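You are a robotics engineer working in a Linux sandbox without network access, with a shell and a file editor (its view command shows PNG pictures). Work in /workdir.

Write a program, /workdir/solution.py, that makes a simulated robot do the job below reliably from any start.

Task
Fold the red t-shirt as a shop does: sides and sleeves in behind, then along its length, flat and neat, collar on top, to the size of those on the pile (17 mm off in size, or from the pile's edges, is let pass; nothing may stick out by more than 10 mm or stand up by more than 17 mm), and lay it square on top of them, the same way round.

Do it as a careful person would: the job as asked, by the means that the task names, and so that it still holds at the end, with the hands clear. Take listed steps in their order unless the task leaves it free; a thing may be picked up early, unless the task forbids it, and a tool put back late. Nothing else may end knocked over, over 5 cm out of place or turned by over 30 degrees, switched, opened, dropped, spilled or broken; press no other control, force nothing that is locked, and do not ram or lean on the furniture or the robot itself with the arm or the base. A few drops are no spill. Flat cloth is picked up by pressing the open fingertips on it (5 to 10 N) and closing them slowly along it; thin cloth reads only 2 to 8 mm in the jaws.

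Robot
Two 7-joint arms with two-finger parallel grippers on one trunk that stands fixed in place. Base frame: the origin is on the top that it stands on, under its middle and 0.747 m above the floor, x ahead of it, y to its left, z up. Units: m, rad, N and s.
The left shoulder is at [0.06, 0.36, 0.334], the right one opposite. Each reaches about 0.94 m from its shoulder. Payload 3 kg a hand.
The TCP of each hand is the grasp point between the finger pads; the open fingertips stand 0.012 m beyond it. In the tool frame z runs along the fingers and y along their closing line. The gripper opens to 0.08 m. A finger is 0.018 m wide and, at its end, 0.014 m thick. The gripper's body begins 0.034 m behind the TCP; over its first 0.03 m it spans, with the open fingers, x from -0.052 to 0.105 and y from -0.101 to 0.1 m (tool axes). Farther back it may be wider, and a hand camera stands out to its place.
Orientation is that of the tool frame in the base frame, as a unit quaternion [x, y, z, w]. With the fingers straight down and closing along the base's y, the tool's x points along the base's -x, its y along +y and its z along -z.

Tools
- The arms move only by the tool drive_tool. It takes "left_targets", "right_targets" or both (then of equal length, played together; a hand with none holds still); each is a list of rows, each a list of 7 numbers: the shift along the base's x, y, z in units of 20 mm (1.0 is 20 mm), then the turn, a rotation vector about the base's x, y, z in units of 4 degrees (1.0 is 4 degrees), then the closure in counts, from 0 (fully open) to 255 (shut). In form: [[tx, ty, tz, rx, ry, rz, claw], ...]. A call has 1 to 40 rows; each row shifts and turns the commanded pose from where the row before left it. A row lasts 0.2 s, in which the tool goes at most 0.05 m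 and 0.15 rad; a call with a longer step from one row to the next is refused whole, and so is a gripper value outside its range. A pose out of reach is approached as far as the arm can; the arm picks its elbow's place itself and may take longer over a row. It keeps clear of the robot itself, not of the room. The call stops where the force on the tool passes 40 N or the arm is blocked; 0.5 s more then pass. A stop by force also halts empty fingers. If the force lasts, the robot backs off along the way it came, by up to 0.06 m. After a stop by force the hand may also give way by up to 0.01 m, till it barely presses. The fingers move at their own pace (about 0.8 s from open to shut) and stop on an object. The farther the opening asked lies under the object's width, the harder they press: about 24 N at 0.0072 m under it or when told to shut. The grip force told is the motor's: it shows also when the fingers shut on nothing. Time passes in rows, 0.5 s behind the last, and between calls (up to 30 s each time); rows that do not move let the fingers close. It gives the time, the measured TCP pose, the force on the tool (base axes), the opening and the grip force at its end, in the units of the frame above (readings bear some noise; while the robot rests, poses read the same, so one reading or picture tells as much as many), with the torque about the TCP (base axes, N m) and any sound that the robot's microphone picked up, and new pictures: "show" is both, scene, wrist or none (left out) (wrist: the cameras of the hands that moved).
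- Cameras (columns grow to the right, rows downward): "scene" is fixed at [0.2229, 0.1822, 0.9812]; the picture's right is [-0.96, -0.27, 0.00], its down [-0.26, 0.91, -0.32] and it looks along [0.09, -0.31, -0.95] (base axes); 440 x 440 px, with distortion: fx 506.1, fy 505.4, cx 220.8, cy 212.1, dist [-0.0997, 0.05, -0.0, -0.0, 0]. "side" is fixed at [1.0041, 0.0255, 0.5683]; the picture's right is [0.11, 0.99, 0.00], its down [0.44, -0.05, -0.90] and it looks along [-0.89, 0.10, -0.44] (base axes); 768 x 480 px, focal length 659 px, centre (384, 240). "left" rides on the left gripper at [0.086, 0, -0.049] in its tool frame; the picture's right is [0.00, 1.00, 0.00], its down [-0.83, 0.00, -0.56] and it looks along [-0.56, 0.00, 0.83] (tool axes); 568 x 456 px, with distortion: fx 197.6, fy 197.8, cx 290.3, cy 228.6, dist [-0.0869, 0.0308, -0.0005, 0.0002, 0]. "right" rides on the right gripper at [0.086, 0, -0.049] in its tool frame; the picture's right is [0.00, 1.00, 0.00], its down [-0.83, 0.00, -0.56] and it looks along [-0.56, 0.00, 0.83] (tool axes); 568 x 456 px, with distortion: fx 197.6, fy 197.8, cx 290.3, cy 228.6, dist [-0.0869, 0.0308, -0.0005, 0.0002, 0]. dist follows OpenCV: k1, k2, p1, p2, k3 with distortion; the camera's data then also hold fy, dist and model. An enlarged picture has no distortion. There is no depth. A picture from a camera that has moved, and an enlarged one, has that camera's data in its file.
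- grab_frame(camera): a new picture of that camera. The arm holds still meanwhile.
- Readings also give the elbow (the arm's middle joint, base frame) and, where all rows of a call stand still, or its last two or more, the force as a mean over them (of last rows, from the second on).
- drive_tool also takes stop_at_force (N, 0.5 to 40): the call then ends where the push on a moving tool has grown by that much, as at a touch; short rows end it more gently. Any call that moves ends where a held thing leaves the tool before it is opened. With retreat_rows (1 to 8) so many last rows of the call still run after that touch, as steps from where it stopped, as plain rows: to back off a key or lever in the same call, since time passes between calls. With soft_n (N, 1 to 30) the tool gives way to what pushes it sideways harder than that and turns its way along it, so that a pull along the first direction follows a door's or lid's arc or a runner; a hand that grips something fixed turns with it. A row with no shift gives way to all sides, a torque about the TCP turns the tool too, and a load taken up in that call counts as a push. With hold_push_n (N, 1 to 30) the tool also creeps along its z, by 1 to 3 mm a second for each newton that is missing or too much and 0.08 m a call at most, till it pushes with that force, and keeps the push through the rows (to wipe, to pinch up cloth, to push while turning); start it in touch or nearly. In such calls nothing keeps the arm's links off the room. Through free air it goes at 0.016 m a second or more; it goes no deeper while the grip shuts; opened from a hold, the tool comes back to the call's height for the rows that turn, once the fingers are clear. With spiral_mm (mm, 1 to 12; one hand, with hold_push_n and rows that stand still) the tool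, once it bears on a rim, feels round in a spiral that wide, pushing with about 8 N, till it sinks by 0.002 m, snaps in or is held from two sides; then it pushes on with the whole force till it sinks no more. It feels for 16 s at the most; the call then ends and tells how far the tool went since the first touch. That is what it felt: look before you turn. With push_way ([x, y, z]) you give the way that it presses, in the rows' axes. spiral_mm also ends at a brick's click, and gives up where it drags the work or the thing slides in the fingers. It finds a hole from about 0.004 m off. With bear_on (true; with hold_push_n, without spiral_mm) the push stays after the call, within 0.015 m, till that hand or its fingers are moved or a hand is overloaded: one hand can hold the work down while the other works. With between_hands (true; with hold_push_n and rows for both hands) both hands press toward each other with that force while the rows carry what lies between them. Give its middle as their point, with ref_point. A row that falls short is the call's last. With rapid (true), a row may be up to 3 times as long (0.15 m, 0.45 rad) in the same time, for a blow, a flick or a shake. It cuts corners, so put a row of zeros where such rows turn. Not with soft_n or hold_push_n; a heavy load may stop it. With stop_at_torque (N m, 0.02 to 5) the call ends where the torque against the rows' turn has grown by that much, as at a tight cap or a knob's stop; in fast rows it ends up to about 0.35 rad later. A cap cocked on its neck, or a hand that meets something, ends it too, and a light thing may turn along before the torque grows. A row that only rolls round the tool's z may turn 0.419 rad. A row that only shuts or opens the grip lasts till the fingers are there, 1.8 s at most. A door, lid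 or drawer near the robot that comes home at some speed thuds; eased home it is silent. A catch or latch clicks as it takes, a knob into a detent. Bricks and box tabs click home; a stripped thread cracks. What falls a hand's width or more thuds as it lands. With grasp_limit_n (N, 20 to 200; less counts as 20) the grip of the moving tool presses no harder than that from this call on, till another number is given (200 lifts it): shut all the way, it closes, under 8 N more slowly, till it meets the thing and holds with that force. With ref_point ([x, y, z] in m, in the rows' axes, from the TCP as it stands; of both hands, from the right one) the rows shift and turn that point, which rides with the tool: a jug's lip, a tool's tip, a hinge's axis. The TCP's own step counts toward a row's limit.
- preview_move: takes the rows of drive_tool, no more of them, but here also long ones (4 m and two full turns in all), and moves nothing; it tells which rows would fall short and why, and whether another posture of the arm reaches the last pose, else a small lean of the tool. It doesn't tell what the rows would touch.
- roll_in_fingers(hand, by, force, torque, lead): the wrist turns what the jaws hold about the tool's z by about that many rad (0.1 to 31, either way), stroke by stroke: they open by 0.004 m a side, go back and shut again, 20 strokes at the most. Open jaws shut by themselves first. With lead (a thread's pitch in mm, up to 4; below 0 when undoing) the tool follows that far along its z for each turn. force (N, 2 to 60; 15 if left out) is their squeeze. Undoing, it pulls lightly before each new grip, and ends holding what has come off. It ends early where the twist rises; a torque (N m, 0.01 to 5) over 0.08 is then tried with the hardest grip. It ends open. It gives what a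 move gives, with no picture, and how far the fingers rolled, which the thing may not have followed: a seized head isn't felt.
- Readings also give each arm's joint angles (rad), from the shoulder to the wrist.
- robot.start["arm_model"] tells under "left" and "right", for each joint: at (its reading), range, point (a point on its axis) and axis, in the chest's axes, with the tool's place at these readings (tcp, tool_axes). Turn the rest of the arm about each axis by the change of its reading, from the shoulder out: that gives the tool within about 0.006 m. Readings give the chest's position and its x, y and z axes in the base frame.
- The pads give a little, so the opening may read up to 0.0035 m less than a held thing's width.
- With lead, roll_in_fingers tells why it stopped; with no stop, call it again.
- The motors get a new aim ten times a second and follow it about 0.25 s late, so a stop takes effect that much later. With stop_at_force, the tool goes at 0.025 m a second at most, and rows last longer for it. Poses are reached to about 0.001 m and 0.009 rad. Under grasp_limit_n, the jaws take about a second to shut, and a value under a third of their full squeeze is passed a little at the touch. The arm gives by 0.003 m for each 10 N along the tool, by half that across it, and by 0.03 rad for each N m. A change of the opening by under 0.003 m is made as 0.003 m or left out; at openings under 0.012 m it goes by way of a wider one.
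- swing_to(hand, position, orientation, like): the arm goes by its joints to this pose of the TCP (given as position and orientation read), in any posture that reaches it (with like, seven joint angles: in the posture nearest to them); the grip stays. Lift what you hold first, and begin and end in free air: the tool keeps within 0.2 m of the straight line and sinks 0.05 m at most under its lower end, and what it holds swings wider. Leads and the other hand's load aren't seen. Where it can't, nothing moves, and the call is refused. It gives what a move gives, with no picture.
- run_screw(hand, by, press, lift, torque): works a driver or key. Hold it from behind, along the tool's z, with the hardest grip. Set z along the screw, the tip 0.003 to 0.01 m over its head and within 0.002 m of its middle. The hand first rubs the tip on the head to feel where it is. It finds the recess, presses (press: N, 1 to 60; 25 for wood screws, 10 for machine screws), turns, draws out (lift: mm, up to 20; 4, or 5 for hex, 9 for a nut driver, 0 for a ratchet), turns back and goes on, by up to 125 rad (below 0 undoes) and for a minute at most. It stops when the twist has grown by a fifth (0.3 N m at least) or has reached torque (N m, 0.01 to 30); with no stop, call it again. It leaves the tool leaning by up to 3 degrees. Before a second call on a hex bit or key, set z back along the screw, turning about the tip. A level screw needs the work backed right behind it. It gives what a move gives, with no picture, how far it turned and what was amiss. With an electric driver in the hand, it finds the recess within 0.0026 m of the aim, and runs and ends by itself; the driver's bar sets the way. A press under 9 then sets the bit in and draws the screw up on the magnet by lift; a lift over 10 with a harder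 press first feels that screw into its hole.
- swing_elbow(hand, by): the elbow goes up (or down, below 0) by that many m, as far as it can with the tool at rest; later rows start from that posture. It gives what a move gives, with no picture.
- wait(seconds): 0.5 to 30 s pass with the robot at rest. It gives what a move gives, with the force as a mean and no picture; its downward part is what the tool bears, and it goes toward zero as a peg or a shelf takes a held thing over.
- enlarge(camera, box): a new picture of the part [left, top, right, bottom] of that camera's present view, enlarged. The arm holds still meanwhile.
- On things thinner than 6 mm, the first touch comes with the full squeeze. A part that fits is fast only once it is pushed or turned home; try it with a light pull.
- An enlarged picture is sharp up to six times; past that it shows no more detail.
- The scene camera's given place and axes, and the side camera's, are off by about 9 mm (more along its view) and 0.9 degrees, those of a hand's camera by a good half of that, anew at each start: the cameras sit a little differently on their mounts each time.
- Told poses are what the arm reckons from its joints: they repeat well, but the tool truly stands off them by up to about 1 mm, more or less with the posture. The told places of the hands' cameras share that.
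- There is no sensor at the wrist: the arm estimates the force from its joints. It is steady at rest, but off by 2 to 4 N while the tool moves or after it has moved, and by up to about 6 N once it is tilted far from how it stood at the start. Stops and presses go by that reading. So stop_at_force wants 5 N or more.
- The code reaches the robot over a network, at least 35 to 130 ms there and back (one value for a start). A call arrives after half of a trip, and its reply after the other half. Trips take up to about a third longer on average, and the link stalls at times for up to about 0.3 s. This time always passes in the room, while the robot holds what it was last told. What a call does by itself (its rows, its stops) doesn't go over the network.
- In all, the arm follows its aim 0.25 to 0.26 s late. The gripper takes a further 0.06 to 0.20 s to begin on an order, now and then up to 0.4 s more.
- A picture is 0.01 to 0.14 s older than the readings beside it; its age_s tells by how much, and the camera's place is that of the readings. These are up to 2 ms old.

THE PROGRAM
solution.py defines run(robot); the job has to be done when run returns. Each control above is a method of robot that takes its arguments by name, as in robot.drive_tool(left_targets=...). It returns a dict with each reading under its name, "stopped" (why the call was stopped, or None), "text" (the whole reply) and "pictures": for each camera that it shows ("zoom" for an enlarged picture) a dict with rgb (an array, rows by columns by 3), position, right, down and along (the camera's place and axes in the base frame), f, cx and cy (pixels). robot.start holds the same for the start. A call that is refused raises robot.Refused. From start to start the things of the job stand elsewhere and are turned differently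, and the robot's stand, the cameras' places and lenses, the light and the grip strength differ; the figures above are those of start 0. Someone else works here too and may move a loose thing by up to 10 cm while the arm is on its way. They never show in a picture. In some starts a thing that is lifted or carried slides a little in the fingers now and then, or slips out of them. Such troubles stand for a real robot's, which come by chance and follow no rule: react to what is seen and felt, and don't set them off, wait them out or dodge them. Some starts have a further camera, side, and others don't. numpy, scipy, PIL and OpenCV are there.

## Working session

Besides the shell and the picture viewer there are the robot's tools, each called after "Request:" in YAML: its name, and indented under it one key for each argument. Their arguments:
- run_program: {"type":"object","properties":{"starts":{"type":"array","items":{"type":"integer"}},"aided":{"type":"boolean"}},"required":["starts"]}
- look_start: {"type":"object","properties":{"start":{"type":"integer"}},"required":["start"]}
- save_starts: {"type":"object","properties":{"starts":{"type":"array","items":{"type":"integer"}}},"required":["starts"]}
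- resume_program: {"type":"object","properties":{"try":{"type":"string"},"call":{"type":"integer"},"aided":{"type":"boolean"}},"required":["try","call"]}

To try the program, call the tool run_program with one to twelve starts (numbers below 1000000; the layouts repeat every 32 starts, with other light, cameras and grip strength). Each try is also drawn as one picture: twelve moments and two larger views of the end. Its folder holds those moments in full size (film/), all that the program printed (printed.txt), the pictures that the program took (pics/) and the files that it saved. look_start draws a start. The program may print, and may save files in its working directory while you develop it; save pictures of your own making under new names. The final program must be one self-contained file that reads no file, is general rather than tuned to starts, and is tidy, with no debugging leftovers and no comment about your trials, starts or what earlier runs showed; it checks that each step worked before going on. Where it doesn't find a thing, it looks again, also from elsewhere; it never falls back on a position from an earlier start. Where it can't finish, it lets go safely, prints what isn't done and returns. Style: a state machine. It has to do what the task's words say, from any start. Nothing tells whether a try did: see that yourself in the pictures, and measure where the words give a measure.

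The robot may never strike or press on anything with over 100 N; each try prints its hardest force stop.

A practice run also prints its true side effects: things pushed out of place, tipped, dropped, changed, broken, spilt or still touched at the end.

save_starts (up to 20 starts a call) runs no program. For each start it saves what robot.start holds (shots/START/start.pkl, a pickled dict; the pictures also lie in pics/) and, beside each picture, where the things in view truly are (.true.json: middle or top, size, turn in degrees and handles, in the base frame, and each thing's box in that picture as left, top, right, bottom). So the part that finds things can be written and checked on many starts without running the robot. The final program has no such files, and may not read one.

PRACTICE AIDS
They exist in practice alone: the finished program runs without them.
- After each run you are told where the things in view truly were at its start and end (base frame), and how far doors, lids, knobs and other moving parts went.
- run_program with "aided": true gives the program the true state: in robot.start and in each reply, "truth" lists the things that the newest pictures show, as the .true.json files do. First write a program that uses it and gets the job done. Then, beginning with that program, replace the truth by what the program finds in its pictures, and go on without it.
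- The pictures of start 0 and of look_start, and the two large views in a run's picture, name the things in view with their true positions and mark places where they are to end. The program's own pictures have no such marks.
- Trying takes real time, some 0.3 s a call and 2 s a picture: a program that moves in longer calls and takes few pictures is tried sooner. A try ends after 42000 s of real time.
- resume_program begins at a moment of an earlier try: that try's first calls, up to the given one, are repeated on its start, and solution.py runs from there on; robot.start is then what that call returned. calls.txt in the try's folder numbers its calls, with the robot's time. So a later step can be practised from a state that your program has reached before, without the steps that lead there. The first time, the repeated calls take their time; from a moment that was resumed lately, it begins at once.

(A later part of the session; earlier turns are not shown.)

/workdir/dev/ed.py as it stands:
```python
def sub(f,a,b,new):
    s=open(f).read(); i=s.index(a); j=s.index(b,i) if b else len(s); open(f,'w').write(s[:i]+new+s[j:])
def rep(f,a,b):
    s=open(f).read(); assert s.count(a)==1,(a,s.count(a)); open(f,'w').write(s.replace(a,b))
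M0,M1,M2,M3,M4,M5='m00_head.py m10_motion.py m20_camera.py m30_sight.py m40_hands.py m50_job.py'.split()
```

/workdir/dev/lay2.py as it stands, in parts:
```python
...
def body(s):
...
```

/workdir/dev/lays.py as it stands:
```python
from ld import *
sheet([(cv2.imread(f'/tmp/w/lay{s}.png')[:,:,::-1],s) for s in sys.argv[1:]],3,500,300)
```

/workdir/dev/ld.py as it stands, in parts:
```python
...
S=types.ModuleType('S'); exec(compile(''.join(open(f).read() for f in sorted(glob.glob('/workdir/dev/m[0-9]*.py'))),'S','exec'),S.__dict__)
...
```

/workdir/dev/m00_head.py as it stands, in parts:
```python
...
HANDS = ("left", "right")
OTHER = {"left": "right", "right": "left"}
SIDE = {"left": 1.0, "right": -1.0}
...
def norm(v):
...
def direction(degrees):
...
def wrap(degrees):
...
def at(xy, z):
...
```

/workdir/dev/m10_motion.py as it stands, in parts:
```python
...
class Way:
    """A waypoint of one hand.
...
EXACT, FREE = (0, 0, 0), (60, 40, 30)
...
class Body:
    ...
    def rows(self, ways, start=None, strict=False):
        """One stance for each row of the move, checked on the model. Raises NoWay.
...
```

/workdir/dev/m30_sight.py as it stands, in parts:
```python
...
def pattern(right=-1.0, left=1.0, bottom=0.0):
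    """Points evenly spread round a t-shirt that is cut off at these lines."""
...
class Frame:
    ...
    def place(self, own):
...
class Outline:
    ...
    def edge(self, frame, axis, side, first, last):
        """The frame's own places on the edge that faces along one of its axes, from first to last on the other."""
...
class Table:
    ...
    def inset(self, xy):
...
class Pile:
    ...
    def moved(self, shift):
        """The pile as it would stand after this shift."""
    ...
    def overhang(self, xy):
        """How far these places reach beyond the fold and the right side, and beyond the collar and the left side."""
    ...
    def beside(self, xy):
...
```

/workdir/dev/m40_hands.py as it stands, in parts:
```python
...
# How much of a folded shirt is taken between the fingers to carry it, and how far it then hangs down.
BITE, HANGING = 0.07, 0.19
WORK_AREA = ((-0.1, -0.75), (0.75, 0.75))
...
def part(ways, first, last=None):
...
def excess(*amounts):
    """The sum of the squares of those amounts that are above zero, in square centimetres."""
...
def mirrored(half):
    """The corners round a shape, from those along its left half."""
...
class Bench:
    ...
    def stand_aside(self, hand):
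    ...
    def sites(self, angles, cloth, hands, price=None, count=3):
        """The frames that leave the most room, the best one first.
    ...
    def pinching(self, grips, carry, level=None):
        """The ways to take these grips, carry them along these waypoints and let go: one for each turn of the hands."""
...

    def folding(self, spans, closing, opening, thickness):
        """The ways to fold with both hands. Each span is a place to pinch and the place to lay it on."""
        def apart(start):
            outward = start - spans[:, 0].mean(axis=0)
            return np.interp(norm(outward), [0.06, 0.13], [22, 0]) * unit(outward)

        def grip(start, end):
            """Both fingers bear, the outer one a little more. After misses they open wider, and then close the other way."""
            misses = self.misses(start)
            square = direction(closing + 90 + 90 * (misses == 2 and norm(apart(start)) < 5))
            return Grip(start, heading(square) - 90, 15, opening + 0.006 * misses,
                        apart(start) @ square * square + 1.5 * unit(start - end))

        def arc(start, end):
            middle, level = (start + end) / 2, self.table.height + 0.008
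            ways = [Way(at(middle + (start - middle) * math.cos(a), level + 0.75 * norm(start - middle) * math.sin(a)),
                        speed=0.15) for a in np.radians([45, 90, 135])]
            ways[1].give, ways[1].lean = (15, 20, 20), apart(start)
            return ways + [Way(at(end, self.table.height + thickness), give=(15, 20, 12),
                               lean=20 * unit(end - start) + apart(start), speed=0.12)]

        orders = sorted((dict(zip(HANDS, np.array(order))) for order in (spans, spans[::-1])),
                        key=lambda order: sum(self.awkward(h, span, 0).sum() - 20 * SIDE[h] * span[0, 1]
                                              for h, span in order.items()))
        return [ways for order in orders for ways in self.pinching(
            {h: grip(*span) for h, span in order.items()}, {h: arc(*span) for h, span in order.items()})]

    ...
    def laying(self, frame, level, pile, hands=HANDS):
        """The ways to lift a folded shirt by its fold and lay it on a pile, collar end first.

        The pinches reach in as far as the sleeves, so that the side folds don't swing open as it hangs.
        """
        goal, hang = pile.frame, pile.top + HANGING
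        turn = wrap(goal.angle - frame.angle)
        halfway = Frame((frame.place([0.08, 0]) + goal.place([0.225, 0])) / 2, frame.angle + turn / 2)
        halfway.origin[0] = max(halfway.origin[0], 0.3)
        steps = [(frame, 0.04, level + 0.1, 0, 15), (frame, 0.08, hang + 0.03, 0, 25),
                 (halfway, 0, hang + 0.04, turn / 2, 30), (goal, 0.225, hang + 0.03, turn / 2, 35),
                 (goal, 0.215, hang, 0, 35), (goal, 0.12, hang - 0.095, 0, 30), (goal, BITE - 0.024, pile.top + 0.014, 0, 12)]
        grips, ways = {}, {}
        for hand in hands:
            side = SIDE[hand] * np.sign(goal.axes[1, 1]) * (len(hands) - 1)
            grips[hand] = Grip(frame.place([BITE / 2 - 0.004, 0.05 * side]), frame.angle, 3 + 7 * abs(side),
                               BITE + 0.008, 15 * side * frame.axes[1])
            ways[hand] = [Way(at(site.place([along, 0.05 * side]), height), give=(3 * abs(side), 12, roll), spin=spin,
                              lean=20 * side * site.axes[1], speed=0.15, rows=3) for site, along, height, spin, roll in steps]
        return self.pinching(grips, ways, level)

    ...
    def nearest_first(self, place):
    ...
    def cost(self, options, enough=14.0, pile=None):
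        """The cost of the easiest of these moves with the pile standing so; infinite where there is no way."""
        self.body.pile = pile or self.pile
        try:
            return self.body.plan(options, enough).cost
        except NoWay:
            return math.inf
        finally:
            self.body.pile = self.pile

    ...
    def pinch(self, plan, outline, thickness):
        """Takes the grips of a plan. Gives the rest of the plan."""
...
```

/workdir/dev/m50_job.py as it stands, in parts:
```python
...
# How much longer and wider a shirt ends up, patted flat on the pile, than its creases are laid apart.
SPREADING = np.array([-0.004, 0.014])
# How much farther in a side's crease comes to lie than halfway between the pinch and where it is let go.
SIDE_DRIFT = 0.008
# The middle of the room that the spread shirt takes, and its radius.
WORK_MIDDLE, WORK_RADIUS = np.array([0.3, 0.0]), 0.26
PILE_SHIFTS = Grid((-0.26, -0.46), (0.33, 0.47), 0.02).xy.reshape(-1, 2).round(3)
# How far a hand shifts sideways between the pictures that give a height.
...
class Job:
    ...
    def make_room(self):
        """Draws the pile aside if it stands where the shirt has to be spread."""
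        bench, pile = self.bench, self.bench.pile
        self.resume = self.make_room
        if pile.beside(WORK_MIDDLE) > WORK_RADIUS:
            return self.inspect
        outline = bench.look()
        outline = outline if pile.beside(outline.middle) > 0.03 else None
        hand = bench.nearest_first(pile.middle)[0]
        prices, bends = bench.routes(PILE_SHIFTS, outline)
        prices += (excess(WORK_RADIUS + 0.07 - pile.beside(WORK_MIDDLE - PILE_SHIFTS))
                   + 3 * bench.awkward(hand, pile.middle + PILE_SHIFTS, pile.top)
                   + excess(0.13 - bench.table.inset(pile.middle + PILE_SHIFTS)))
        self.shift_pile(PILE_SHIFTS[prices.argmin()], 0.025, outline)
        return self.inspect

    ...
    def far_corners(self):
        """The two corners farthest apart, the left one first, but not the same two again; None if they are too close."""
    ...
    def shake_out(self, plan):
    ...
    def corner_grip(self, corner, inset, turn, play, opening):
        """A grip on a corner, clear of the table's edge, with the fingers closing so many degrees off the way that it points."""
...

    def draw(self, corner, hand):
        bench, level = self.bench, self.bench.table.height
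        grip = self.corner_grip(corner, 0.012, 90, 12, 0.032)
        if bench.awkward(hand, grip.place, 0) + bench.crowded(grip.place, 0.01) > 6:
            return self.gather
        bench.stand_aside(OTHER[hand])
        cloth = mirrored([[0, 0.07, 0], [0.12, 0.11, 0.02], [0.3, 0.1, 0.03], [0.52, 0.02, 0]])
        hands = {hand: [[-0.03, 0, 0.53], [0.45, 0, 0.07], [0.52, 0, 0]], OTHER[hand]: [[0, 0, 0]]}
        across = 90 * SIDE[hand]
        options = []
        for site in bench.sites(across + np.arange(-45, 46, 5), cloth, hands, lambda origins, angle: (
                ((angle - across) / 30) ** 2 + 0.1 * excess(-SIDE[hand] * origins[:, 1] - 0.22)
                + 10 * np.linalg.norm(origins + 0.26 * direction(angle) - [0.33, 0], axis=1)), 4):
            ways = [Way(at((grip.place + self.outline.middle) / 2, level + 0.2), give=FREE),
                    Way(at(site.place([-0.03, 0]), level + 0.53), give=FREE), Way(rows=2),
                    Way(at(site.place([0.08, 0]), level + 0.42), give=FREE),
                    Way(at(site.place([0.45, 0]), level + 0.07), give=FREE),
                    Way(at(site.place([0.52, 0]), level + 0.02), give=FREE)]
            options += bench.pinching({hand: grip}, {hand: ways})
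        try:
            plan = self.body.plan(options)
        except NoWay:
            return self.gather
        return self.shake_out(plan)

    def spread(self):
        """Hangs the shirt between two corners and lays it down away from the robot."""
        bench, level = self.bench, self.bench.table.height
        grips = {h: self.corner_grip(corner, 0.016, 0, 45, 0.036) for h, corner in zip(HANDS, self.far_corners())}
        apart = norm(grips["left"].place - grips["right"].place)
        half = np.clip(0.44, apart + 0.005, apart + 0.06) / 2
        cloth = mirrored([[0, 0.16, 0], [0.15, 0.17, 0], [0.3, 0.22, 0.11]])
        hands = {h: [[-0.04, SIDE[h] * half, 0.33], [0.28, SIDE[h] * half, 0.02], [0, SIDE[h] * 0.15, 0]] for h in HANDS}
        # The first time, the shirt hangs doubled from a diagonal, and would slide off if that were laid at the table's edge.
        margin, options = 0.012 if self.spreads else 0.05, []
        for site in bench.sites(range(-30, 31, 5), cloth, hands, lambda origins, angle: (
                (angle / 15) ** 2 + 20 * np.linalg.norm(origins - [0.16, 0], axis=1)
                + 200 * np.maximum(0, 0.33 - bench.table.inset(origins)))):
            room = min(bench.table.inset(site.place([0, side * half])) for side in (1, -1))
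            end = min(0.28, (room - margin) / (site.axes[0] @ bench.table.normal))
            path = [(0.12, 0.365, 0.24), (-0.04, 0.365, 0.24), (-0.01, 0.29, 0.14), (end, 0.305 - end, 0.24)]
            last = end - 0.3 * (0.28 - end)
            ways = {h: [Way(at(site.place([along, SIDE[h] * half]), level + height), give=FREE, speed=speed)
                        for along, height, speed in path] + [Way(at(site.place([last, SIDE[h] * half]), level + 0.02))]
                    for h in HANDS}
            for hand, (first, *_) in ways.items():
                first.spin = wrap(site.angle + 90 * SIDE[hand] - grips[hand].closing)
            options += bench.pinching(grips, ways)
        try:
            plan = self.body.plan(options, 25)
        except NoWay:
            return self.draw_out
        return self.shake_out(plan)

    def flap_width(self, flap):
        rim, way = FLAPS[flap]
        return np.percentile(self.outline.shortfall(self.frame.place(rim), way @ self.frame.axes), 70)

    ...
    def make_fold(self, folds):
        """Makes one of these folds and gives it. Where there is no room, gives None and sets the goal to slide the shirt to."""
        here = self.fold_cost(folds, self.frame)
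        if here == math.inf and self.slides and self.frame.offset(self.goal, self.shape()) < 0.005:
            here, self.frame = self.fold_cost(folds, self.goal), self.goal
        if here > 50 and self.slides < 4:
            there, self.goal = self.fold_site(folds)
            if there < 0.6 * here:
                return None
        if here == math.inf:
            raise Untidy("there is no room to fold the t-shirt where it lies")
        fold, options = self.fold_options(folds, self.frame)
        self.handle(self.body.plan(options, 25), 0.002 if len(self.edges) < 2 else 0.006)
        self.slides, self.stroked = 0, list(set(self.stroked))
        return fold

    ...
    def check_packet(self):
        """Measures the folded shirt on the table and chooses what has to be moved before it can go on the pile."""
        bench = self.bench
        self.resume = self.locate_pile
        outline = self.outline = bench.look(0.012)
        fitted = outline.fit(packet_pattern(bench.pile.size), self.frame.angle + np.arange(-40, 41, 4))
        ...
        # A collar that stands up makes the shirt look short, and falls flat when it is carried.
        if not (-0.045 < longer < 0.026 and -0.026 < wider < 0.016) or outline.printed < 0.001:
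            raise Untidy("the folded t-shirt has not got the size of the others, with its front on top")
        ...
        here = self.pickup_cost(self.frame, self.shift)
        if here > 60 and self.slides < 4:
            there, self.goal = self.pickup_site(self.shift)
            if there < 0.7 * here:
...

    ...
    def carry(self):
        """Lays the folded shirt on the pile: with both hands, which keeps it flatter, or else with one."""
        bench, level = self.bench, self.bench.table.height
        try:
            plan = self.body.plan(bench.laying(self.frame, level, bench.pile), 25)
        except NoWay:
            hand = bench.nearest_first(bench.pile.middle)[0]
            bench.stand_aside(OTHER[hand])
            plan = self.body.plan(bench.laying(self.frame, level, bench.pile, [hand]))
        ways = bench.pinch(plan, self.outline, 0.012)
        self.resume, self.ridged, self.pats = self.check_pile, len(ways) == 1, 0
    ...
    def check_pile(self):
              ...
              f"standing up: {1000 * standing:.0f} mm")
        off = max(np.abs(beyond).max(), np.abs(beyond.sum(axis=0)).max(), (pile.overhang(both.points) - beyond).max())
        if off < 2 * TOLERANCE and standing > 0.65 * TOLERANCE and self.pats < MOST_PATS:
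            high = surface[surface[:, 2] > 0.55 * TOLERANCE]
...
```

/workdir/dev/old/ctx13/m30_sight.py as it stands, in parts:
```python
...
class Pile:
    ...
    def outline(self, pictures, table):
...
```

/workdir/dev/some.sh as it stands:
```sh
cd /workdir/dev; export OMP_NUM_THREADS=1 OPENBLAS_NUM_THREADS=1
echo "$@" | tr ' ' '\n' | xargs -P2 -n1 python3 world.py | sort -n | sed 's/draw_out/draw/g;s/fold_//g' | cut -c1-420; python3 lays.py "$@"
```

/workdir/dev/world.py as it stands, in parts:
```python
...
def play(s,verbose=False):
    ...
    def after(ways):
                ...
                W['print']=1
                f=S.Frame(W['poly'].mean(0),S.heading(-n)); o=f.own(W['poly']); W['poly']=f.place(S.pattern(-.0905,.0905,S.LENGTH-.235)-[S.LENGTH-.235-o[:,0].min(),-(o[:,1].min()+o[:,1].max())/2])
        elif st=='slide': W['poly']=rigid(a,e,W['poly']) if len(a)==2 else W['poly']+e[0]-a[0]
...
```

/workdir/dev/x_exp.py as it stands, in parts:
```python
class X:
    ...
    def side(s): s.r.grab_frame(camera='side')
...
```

View /workdir/v/a.png

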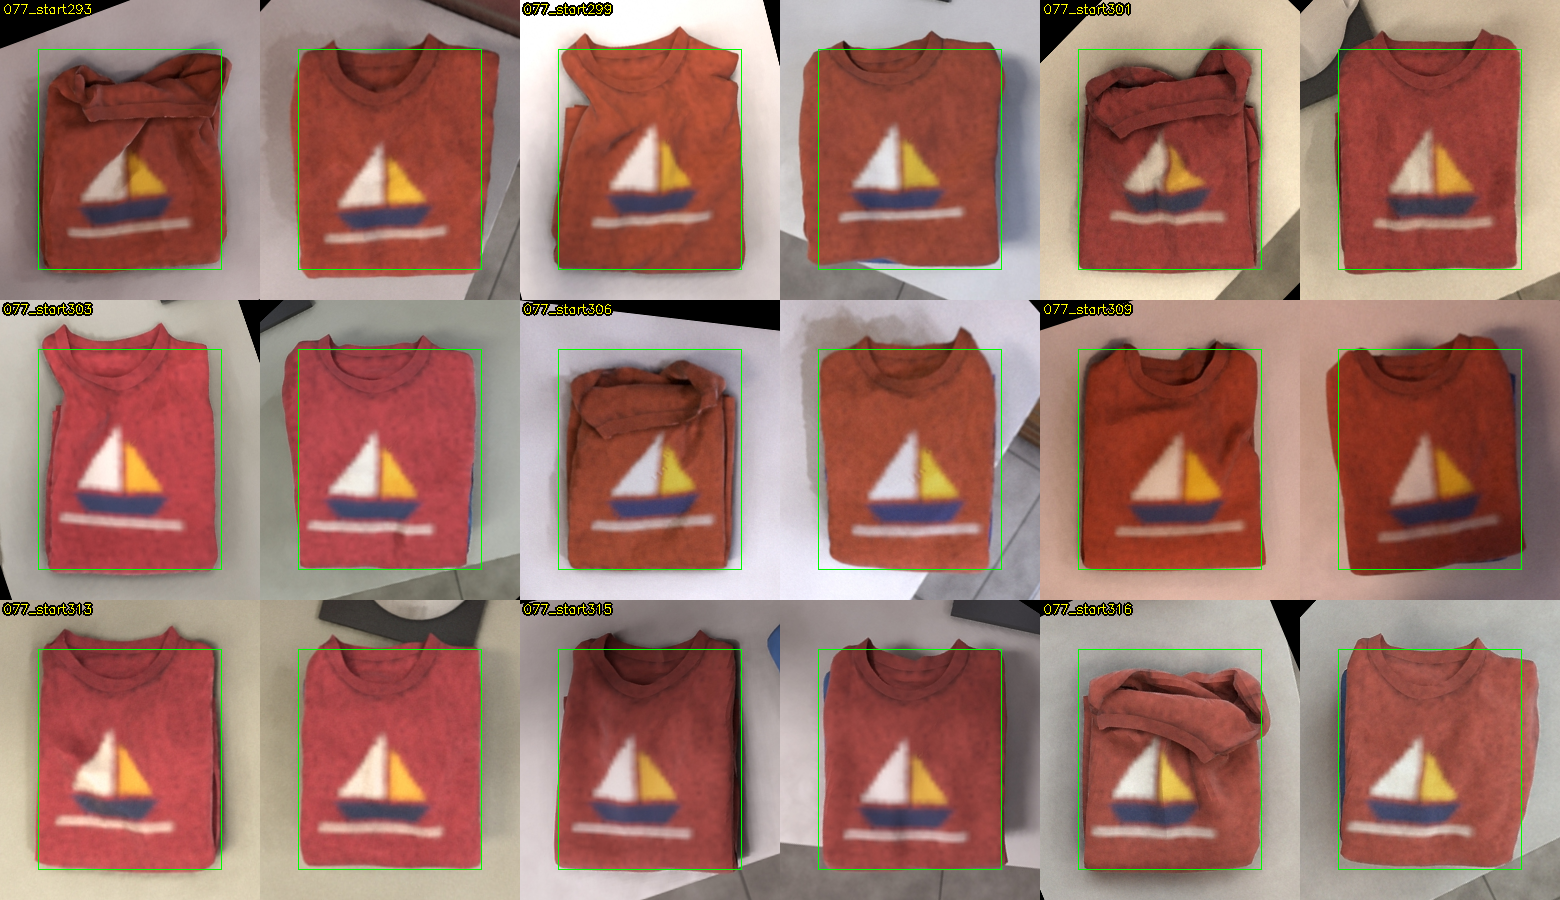

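```bash
cd /workdir/dev; grep -h "STOP" ../runs/07[5-7]*/notes.txt | cut -c1-130 | sed 's/(the readings.*//' | awk '{print}' | head -40; grep -c STOP ../runs/07[5-7]*/notes.txt | grep -v ":0"; sed -n '/^#142/,/^#156/p' ../runs/077_start316/notes.txt | cut -c1-220; cat t1.py; python3 t1.py 077_start316 143 153
```

```text
STOP 261 stopped in row 1 (right hand): the force on the tool passed its limit at 47 N 
STOP 262 stopped in row 3 (right hand): the force on the tool passed its limit at 56 N 
STOP 263 stopped in row 3 (right hand): the force on the tool passed its limit at 52 N 
STOP 450 stopped in row 9 (right hand): the force on the tool passed its limit at 52 N 
STOP 451 stopped in row 7 (right hand): the force on the tool passed its limit at 55 N 
STOP 660 stopped in row 7 (left hand): the held thing left the tool; the commanded pose is now the measured one
STOP 77 stopped in row 6 (right hand): the force on the tool passed its limit at 49 N 
STOP 167 stopped in row 12 (right hand): the force on the tool passed its limit at 48 N 
STOP 240 stopped in row 11 (left hand): the held thing left the tool; the commanded pose is now the measured one
STOP 13 stopped in row 15 (left hand): the force on the tool passed its limit at 40 N 
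STOP 306 stopped in row 11 (left hand): the held thing left the tool; the commanded pose is now the measured one
STOP 144 stopped in row 17 (right hand): the force on the tool passed its limit at 46 N 
STOP 322 stopped in row 12 (left hand): the held thing left the tool; the commanded pose is now the measured one
STOP 67 stopped in row 3 (left hand): the force on the tool passed its limit at 40 N 
STOP 150 stopped in row 10 (left hand): the force on the tool passed its limit at 49 N 
STOP 151 stopped in row 7 (left hand): the force on the tool passed its limit at 49 N 
STOP 152 stopped in row 2 (left hand): the force on the tool passed its limit at 62 N 
STOP 153 stopped in row 1 (left hand): the force on the tool passed its limit at 67 N 
../runs/076_start262/notes.txt:6
../runs/076_start273/notes.txt:1
../runs/077_start293/notes.txt:1
../runs/077_start301/notes.txt:1
../runs/077_start305/notes.txt:1
../runs/077_start306/notes.txt:1
../runs/077_start309/notes.txt:1
../runs/077_start315/notes.txt:1
../runs/077_start316/notes.txt:5
#142 (m138) smooth t 176.5 w 1276 open 0.7 top 0.032
   plan 0 cost 7.8 l [0.3, 0.206][-38, 14]->[0.3, 0.206, -0.006][-38, 14, 0] r [0.346, 0.068][135, -17]->[0.551, -0.143, -0.001][135, -17, 0]
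STOP 150 stopped in row 10 (left hand): the force on the tool passed its limit at 49 N (the readings are from after the stop); the commanded pose is now the measured one
STOP 151 stopped in row 7 (left hand): the force on the tool passed its limit at 49 N (the readings are from after the stop); the commanded pose is now the measured one
STOP 152 stopped in row 2 (left hand): the force on the tool passed its limit at 62 N (the readings are from after the stop); the commanded pose is now the measured one
STOP 153 stopped in row 1 (left hand): the force on the tool passed its limit at 67 N (the readings are from after the stop); the commanded pose is now the measured one
PRINT smooth: a move was stopped: stopped in row 1 (left hand): the force on the tool passed its limit at 67 N (the readings are from after the stop); the commanded pose is now the measured one
#153 (m153) recover t 193.4 w 1451 open 0.84 top 0.013
#156 (m156) inspect t 197.9 w 1505 open 0.84 top 0.013
from ld import *
run=sys.argv[1]; L=log(run); a,b=map(int,sys.argv[2:4]); sn=snaps(run); tb=sn[max(sn)]['bench']['table']; print('table',tb.height)
for e in L[a-1:b]:
    if e['call']!='drive_tool': continue
    s=f"{e['n']} t{e['t']:.1f}"
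    for h in S.HANDS:
        if e['kw'].get(h+'_targets'):
            P=pose(e,h); s+=f" | {h[0]} n{len(e['kw'][h+'_targets'])} {np.round(P[:2],3)} z{P[2]-tb.height:.4f} {np.round(P[3:]).astype(int)} F{e[h+'_ft_force']} o{e[h+'_opening']}"
    print(s)
table -0.00573771156429266
143 t181.5 | l n18 [0.3   0.206] z0.0903 [-38  15   0] F[1.6, 0.0, -1.0] o0.0205 | r n18 [0.346 0.068] z0.0908 [135 -17   0] F[-0.5, -0.4, 0.7] o0.0198
146 t183.7 | l n7 [0.297 0.209] z0.0104 [-38  15   0] F[-0.1, -0.4, -0.9] o0.0494 | r n7 [0.343 0.072] z0.0112 [135 -17   0] F[-0.4, -0.3, 0.3] o0.0702
147 t184.5 | l n1 [0.297 0.209] z0.0085 [-38  15   0] F[-1.0, -0.7, -1.6] o0.0494 | r n1 [0.343 0.071] z0.0086 [135 -17   0] F[-1.4, -1.1, 0.4] o0.0702
148 t185.3 | l n1 [0.297 0.209] z0.0058 [-38  15   0] F[-0.8, -0.8, -2.0] o0.0494 | r n1 [0.343 0.072] z0.0059 [135 -17   0] F[-0.9, -1.2, 1.3] o0.0702
149 t186.1 | l n1 [0.297 0.209] z0.0043 [-38  15   0] F[-1.1, 1.1, 2.9] o0.0494 | r n1 [0.343 0.072] z0.0048 [135 -17   0] F[-1.1, -1.8, 3.8] o0.0702
150 t188.6 | l n17 [0.298 0.208] z0.0041 [-38  15   0] F[0.1, 1.5, 8.9] o0.0494 | r n17 [ 0.428 -0.015] z0.0074 [135 -17   0] F[-0.3, 0.4, -0.8] o0.0702
151 t190.6 | l n8 [0.298 0.208] z0.0043 [-38  14   0] F[2.7, -0.2, 3.9] o0.0494 | r n8 [ 0.514 -0.103] z0.0075 [135 -17   0] F[1.4, -1.3, 0.2] o0.0702
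152 t192.2 | l n2 [0.298 0.208] z0.0049 [-38  14   0] F[0.7, 1.2, 1.3] o0.0494 | r n2 [ 0.547 -0.14 ] z0.0080 [135 -17   0] F[-0.4, -0.3, 0.8] o0.0702
153 t193.4 | l n1 [0.298 0.208] z0.0052 [-38  14   0] F[-1.9, 1.2, 0.2] o0.0494 | r n1 [ 0.548 -0.14 ] z0.0068 [135 -17   0] F[-0.7, 0.3, -0.3] o0.0702
```

```bash
cd /workdir/dev; python3 - <<'E'
from ed import *
rep(M5,'SPREADING = np.array([-0.004, 0.014])','SPREADING = np.array([0.003, 0.016])')
rep(M5,'''# The middle of the room that the spread shirt takes, and its radius.
WORK_MIDDLE, WORK_RADIUS = np.array([0.3, 0.0]), 0.26
''','''# How far ahead of the robot the shirt is spread, and the radius of the room that it takes.
WORK_AHEAD, WORK_RADIUS = 0.3, 0.26
''')
rep(M5,'''        if pile.beside(WORK_MIDDLE) > WORK_RADIUS:
''','''        # On a narrow top that lies askew, the room is on its wider side.
        middle = WORK_AHEAD * np.array([1, -bench.table.normal[1] * np.interp(bench.table.far, [0.35, 0.45], [1.2, 0])])
        if pile.beside(middle) > WORK_RADIUS:
''')
rep(M5,'pile.beside(WORK_MIDDLE - PILE_SHIFTS)','pile.beside(middle - PILE_SHIFTS)')
sub(M5,'    def spread(self):','    def flap_width','''    def spread(self):
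        """Hangs the shirt between two corners and lays it down away from the robot."""
        # The first time, the shirt hangs doubled from a diagonal, and would slide off if that were laid at the table's edge.
        margin = 0.012 if self.spreads else 0.05
        for turns in ((0, 0), (0, 90), (90, 0)):
            grips = {hand: self.corner_grip(corner, 0.016, turn, 45, 0.036)
                     for hand, corner, turn in zip(HANDS, self.far_corners(), turns)}
            try:
                plan = self.body.plan(self.bench.spreading(grips, turns, margin), 25)
            except NoWay:
                continue
            return self.shake_out(plan)
        return self.draw_out

''')
sub(M5,'        cloth = mirrored([[0, 0.07, 0]','        except NoWay:','''        try:
            plan = self.body.plan(bench.drawing(hand, grip, self.outline.middle))
''')
rep(M5,'''    def draw(self, corner, hand):
        bench, level = self.bench, self.bench.table.height
        grip = self.corner_grip(corner, 0.012, 90, 12, 0.032)
''','''    def draw(self, corner, hand):
        bench, grip = self.bench, self.corner_grip(corner, 0.012, 90, 12, 0.032)
''')
rep(M4,'''    def folding(self, spans''','''    def drawing(self, hand, grip, middle):
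        """The ways to lift cloth that lies round this middle by one grip, and to lay it down across the table."""
        cloth = mirrored([[0, 0.07, 0], [0.12, 0.11, 0.02], [0.3, 0.1, 0.03], [0.52, 0.02, 0]])
        hands = {hand: [[-0.03, 0, 0.53], [0.45, 0, 0.07], [0.52, 0, 0], [0.535, 0, 0]], OTHER[hand]: [[0, 0, 0]]}
        level, across, options = self.table.height, 90 * SIDE[hand], []
        for site in self.sites(across + np.arange(-45, 46, 5), cloth, hands, lambda origins, angle: (
                ((angle - across) / 30) ** 2 + 0.1 * excess(-SIDE[hand] * origins[:, 1] - 0.22)
                + 10 * np.linalg.norm(origins + 0.26 * direction(angle) - [0.33, 0], axis=1)), 4):
            ways = [Way(at((grip.place + middle) / 2, level + 0.2), give=FREE),
                    Way(at(site.place([-0.03, 0]), level + 0.53), give=FREE), Way(rows=2),
                    Way(at(site.place([0.08, 0]), level + 0.42), give=FREE),
                    Way(at(site.place([0.45, 0]), level + 0.07), give=FREE),
                    Way(at(site.place([0.52, 0]), level + 0.02), give=FREE)]
            options += self.pinching({hand: grip}, {hand: ways})
        return options

    def spreading(self, grips, turns, margin):
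        """The ways to hang cloth between two grips and lay it down away from the robot, to within a margin of the edge.

        The fingers close by so many degrees off the line between the hands.
        """
        apart = norm(grips["left"].place - grips["right"].place)
        half = np.clip(0.44, apart + 0.005, apart + 0.06) / 2
        cloth = mirrored([[0, 0.16, 0], [0.15, 0.17, 0], [0.3, 0.22, 0.11]])
        hands = {h: [[-0.04, SIDE[h] * half, 0.33], [0.28, SIDE[h] * half, 0.02], [0.17, SIDE[h] * half, 0.02],
                     [0, SIDE[h] * 0.15, 0]] for h in HANDS}
        level, options = self.table.height, []
        for site in self.sites(range(-30, 31, 5), cloth, hands, lambda origins, angle: (
                (angle / 15) ** 2 + 20 * np.linalg.norm(origins - [0.16, 0], axis=1)
                + 200 * np.maximum(0, 0.33 - self.table.inset(origins)))):
            room = min(self.table.inset(site.place([0, side * half])) for side in (1, -1))
            end = min(0.28, (room - margin) / (site.axes[0] @ self.table.normal))
            path = [(0.12, 0.365, 0.24), (-0.04, 0.365, 0.24), (-0.01, 0.29, 0.14), (end, 0.305 - end, 0.24)]
            last = end - 0.3 * (0.28 - end)
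            ways = {h: [Way(at(site.place([along, SIDE[h] * half]), level + height), give=FREE, speed=speed)
                        for along, height, speed in path] + [Way(at(site.place([last, SIDE[h] * half]), level + 0.02))]
                    for h in HANDS}
            for hand, turn in zip(HANDS, turns):
                ways[hand][0].spin = wrap(site.angle + 90 * SIDE[hand] + turn - grips[hand].closing)
            options += self.pinching(grips, ways)
        return options

    def folding(self, spans''')
# end stage
rep(M5,'-0.045 < longer < 0.026 and -0.026 < wider < 0.016','-0.05 < longer < 0.04 and -0.026 < wider < 0.016')
rep(M5,'if here > 60 and self.slides < 4:','if here > 50 and self.slides < 4:')
rep(M5,'''            plan = self.body.plan(bench.laying(self.frame, level, bench.pile), 25)
        except NoWay:
            hand = bench.nearest_first(bench.pile.middle)[0]
            bench.stand_aside(OTHER[hand])
            plan = self.body.plan(bench.laying(self.frame, level, bench.pile, [hand]))
''','''            plan = self.body.plan(bench.laying(self.frame, level, pile), 25)
        except NoWay:
            hand = bench.nearest_first(pile.middle)[0]
            bench.stand_aside(OTHER[hand])
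            plan = self.body.plan(bench.laying(self.frame, level, pile, [hand]))
        # A shirt that is pinched askew hangs to one side.
        skew = np.mean([(ways[2].yaw - self.frame.angle) % 180 - 90 for ways in plan.ways.values()])
        with contextlib.suppress(NoWay):
            plan = self.body.plan(bench.laying(self.frame, level, pile.moved(SWAY * skew * pile.frame.axes[1]), plan.ways), 25)
''')
rep(M5,'''        """Lays the folded shirt on the pile: with both hands, which keeps it flatter, or else with one."""
        bench, level = self.bench, self.bench.table.height
''','''        """Lays the folded shirt on the pile: with both hands, which keeps it flatter, or else with one."""
        bench, pile, level = self.bench, self.bench.pile, self.bench.table.height
''')
rep(M5,'''SIDE_DRIFT = 0.008
''','''SIDE_DRIFT = 0.008
# How far a folded shirt hangs aside for each degree that it is pinched askew.
SWAY = 0.0008
''')
rep(M4,'frame.angle, 3 + 7 * abs(side),','frame.angle, 3 + 5 * abs(side),')
rep(M4,'''(goal, 0.225, hang + 0.03, turn / 2, 35),
                 (goal, 0.215, hang, 0, 35), (goal, 0.12, hang - 0.095, 0, 30), (goal, BITE - 0.024, pile.top + 0.014, 0, 12)]''','''(goal, 0.22, hang + 0.03, turn / 2, 35),
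                 (goal, 0.21, hang, 0, 35), (goal, 0.118, hang - 0.092, 0, 30), (goal, BITE - 0.025, pile.top + 0.014, 0, 12)]''')
rep(M4,'BITE, HANGING = 0.07, 0.19','BITE, HANGING = 0.07, 0.185')
E
grep -n "def laying" -A 22 m40_hands.py
```

```text
389:    def laying(self, frame, level, pile, hands=HANDS):
390-        """The ways to lift a folded shirt by its fold and lay it on a pile, collar end first.
391-
392-        The pinches reach in as far as the sleeves, so that the side folds don't swing open as it hangs.
393-        """
394-        goal, hang = pile.frame, pile.top + HANGING
395-        turn = wrap(goal.angle - frame.angle)
396-        halfway = Frame((frame.place([0.08, 0]) + goal.place([0.225, 0])) / 2, frame.angle + turn / 2)
397-        halfway.origin[0] = max(halfway.origin[0], 0.3)
398-        steps = [(frame, 0.04, level + 0.1, 0, 15), (frame, 0.08, hang + 0.03, 0, 25),
399-                 (halfway, 0, hang + 0.04, turn / 2, 30), (goal, 0.22, hang + 0.03, turn / 2, 35),
400-                 (goal, 0.21, hang, 0, 35), (goal, 0.118, hang - 0.092, 0, 30), (goal, BITE - 0.025, pile.top + 0.014, 0, 12)]
401-        grips, ways = {}, {}
402-        for hand in hands:
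403-            side = SIDE[hand] * np.sign(goal.axes[1, 1]) * (len(hands) - 1)
404-            grips[hand] = Grip(frame.place([BITE / 2 - 0.004, 0.05 * side]), frame.angle, 3 + 5 * abs(side),
405-                               BITE + 0.008, 15 * side * frame.axes[1])
406-            ways[hand] = [Way(at(site.place([along, 0.05 * side]), height), give=(3 * abs(side), 12, roll), spin=spin,
407-                              lean=20 * side * site.axes[1], speed=0.15, rows=3) for site, along, height, spin, roll in steps]
408-        return self.pinching(grips, ways, level)
409-
410-    def dragging(self, legs):
411-        """The ways to draw the pile through these shifts, by a hand on its top."""
```

```bash
cd /workdir/dev; python3 - <<'E'
from ed import *
rep(M4,'''(goal, 0.22, hang + 0.03, turn / 2, 35),
                 (goal, 0.21, hang, 0, 35), (goal, 0.118, hang - 0.092, 0, 30), (goal, BITE - 0.025, pile.top + 0.014, 0, 12)]''','''(goal, 0.217, hang + 0.03, turn / 2, 35),
                 (goal, 0.207, hang, 0, 35), (goal, 0.115, hang - 0.092, 0, 30), (goal, BITE - 0.026, pile.top + 0.014, 0, 12)]''')
rep(M4,'BITE, HANGING = 0.07, 0.185','BITE, HANGING = 0.07, 0.183')
rep(M4,'''lean=20 * side * site.axes[1], speed=0.15, rows=3) for site, along, height, spin, roll in steps]''','''lean=20 * side * site.axes[1], speed=0.15, rows=8 if height == hang else 3)
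                          for site, along, height, spin, roll in steps]''')
rep(M5,'''        off = max(np.abs(beyond).max(), np.abs(beyond.sum(axis=0)).max(), (pile.overhang(both.points) - beyond).max())
''','''        # The pile's rounded rim reaches a little farther than it looks, so less is let pass on the small side.
        offs = np.r_[beyond.ravel(), beyond.sum(axis=0)]
        off = max(offs.max(), 0.007 - offs.min(), (pile.overhang(both.points) - beyond).max())
''')
rep('world.py','S.pattern(-.0905,.0905,S.LENGTH-.235)-[S.LENGTH-.235-','S.pattern(-.0905,.0905,S.LENGTH-.228)-[S.LENGTH-.228-')
E
time sh some.sh 17 14 1 3 10 12
```

```text
1 draw 1 spread 4 smooth 7 27 slide (-10) 0 0 smooth 22 side 6 6 side x 5 slide (-84) 1 1 side 5 5 length 33/3s 33/3s 61/6s 59 12 slide (64) 3 3 12 fetch_pile [0.14, -0.08] 0 12 carry 12 59 pat return_pile 1
3 draw 1 spread 13 smooth 12 19 slide (-10) 0 0 smooth 18 side 11 11 side x 7 slide (-78) 1 1 side 6 6 length x 14 slide (-6) 1 1 length 13 13 x 27/2s slide (64) 14 14 13 carry 13 13 pat
10 draw 1 spread 4 smooth 11 16 slide (20) 1 1 smooth 30 side 11 11 side x 8 slide (72) 1 1 side 7 7 length x 28 slide (-24) 1 1 length 28 28 34/7s fetch_pile [0.08, -0.14] 0 30/7s carry 30/7s 31/7s pat return_pile 0
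12 draw 1 spread 4 smooth 3 7 slide (-20) 0 0 smooth 8 side 3 3 side 6 6 length 72 33/3s slide (-6) 0 0 length 43/3s 43/3s x x x x x x 27/4s slide (-151) 52/2s 52/2s 25/3s fetch_pile [0.1, 0.34] 0 31/4s carry 31/4s 28/4s pat return_pile 0
14 0 room[0.34, 0.61] draw 1 spread 7 smooth 7 13 slide (45) 1 1 smooth 13 side 7 7 side x 7 slide (36) 1 1 side 7 7 length x 14 slide (6) 0 0 length 14 14 x 87 58/2s 12 slide (-105) 8 8 12 fetch_pile [0.02, -0.2] 0 12 carry 12 12 pat return_pile 0
17 0 room[0.48, 0.62] draw 13 spread 20 smooth 14 23 slide (60) 1 1 smooth 14 side 15 15 side x 7 slide (42) 1 1 side 7 7 length x 26 slide (-12) 0 0 length 21 21 x 15 slide (-95) 10 10 15 fetch_pile [-0.08, -0.26] 0 15 carry 15 15 pat return_pile 0
real	3m49.143s
user	5m39.257s
sys	0m13.690s
```

View /workdir/v/a.png

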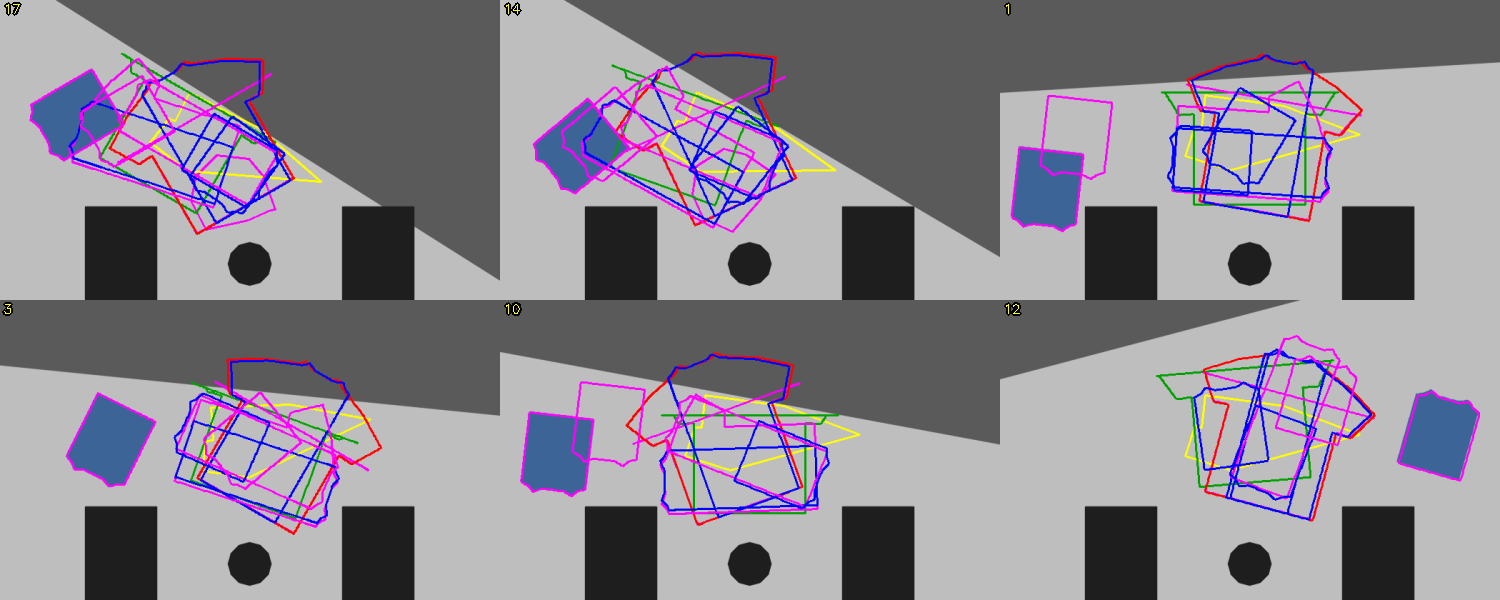

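```bash
cd /workdir/dev; python3 - <<'E'
from ed import *
sub(M5,'        # A shirt that is pinched askew hangs to one side.','        ways = bench.pinch(plan, self.outline, 0.012)','''        # A shirt that is pinched askew hangs to one side, so the hands go that much to the other.
        skew, aimed = np.mean([(w[2].yaw - self.frame.angle) % 180 - 90 for w in plan.ways.values()]), copy.deepcopy(plan.ways)
        for way in itertools.chain(*part(aimed, -7).values()):
            way.tip = way.tip + at(SWAY * skew * pile.frame.axes[1], 0)
        with contextlib.suppress(NoWay):
            self.body.rows(aimed, {**self.body.now, **plan.first}, strict=True)
            plan.ways = aimed
''')
E
time sh some.sh 1 16 20 26 29 30; python3 mk.py "go=go,wall=8500,free=FREE_STATES,most=dict(recover=14)" c12.py
```

```text
1 draw 1 spread 4 smooth 7 27/2s slide (-10) 0 0 smooth 22 side 6 6 side x 5 slide (-84) 1 1 side 5 5 length 33/3s 33/3s 61/6s 59 12 slide (64) 3 3 12 fetch_pile [0.14, -0.08] 0 12 carry 12 pat return_pile 1
16 draw 1 spread 4 smooth 14 56 18 17 slide (-40) 1 1 smooth 17 side 17 17 side x 5 slide (-72) 1 1 side 5 5 length x 53 58 20 slide (-6) 0 0 length 22 22 81/7s 15 slide (99) 18 18 15 carry 15 pat
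20 draw gather 0 draw 1 spread 17 smooth 4 19 slide (-25) 1 1 smooth 25 side 4 4 side 9 9 length 107/5s 12 slide (-24) 0 0 length 12 12 x x x 33/4s slide (-113) 15/2s 15/2s x 62/4s x 60/2s x 30/2s slide (-36) 2 2 31/2s fetch_pile [0.16, 0.28] 1 31/2s carry 31/2s pat return_pile 2
26 draw gather 0 draw 1 spread 10 smooth x 1 10 17 slide (40) 4 4 smooth 17 side 9 9 side x 83 7 slide (42) 1 1 side 7 7 length 75/3s 17 slide (24) 0 0 length 35 35 8 fetch_pile [0.16, 0.16] 0 8 carry 8 pat return_pile 1
29 1 room[0.43, -0.42] draw 3 spread 3 smooth 2 2 slide (35) 1 1 smooth 2 side 2 2 side 20 20 length 29 29 x 38/4s slide (130) 21 21 39/4s carry 39/4s pat return_pile 2
30 draw 2 spread 11 smooth 39 11 12 18 slide (-15) 1 1 smooth 21 side 12 12 side x 4 slide (-84) 1 1 side 4 4 length 47/3s 47/3s 95/7s 8 slide (70) 6 6 8 carry 8 pat
real	2m50.566s
user	5m9.869s
sys	0m11.641s
```

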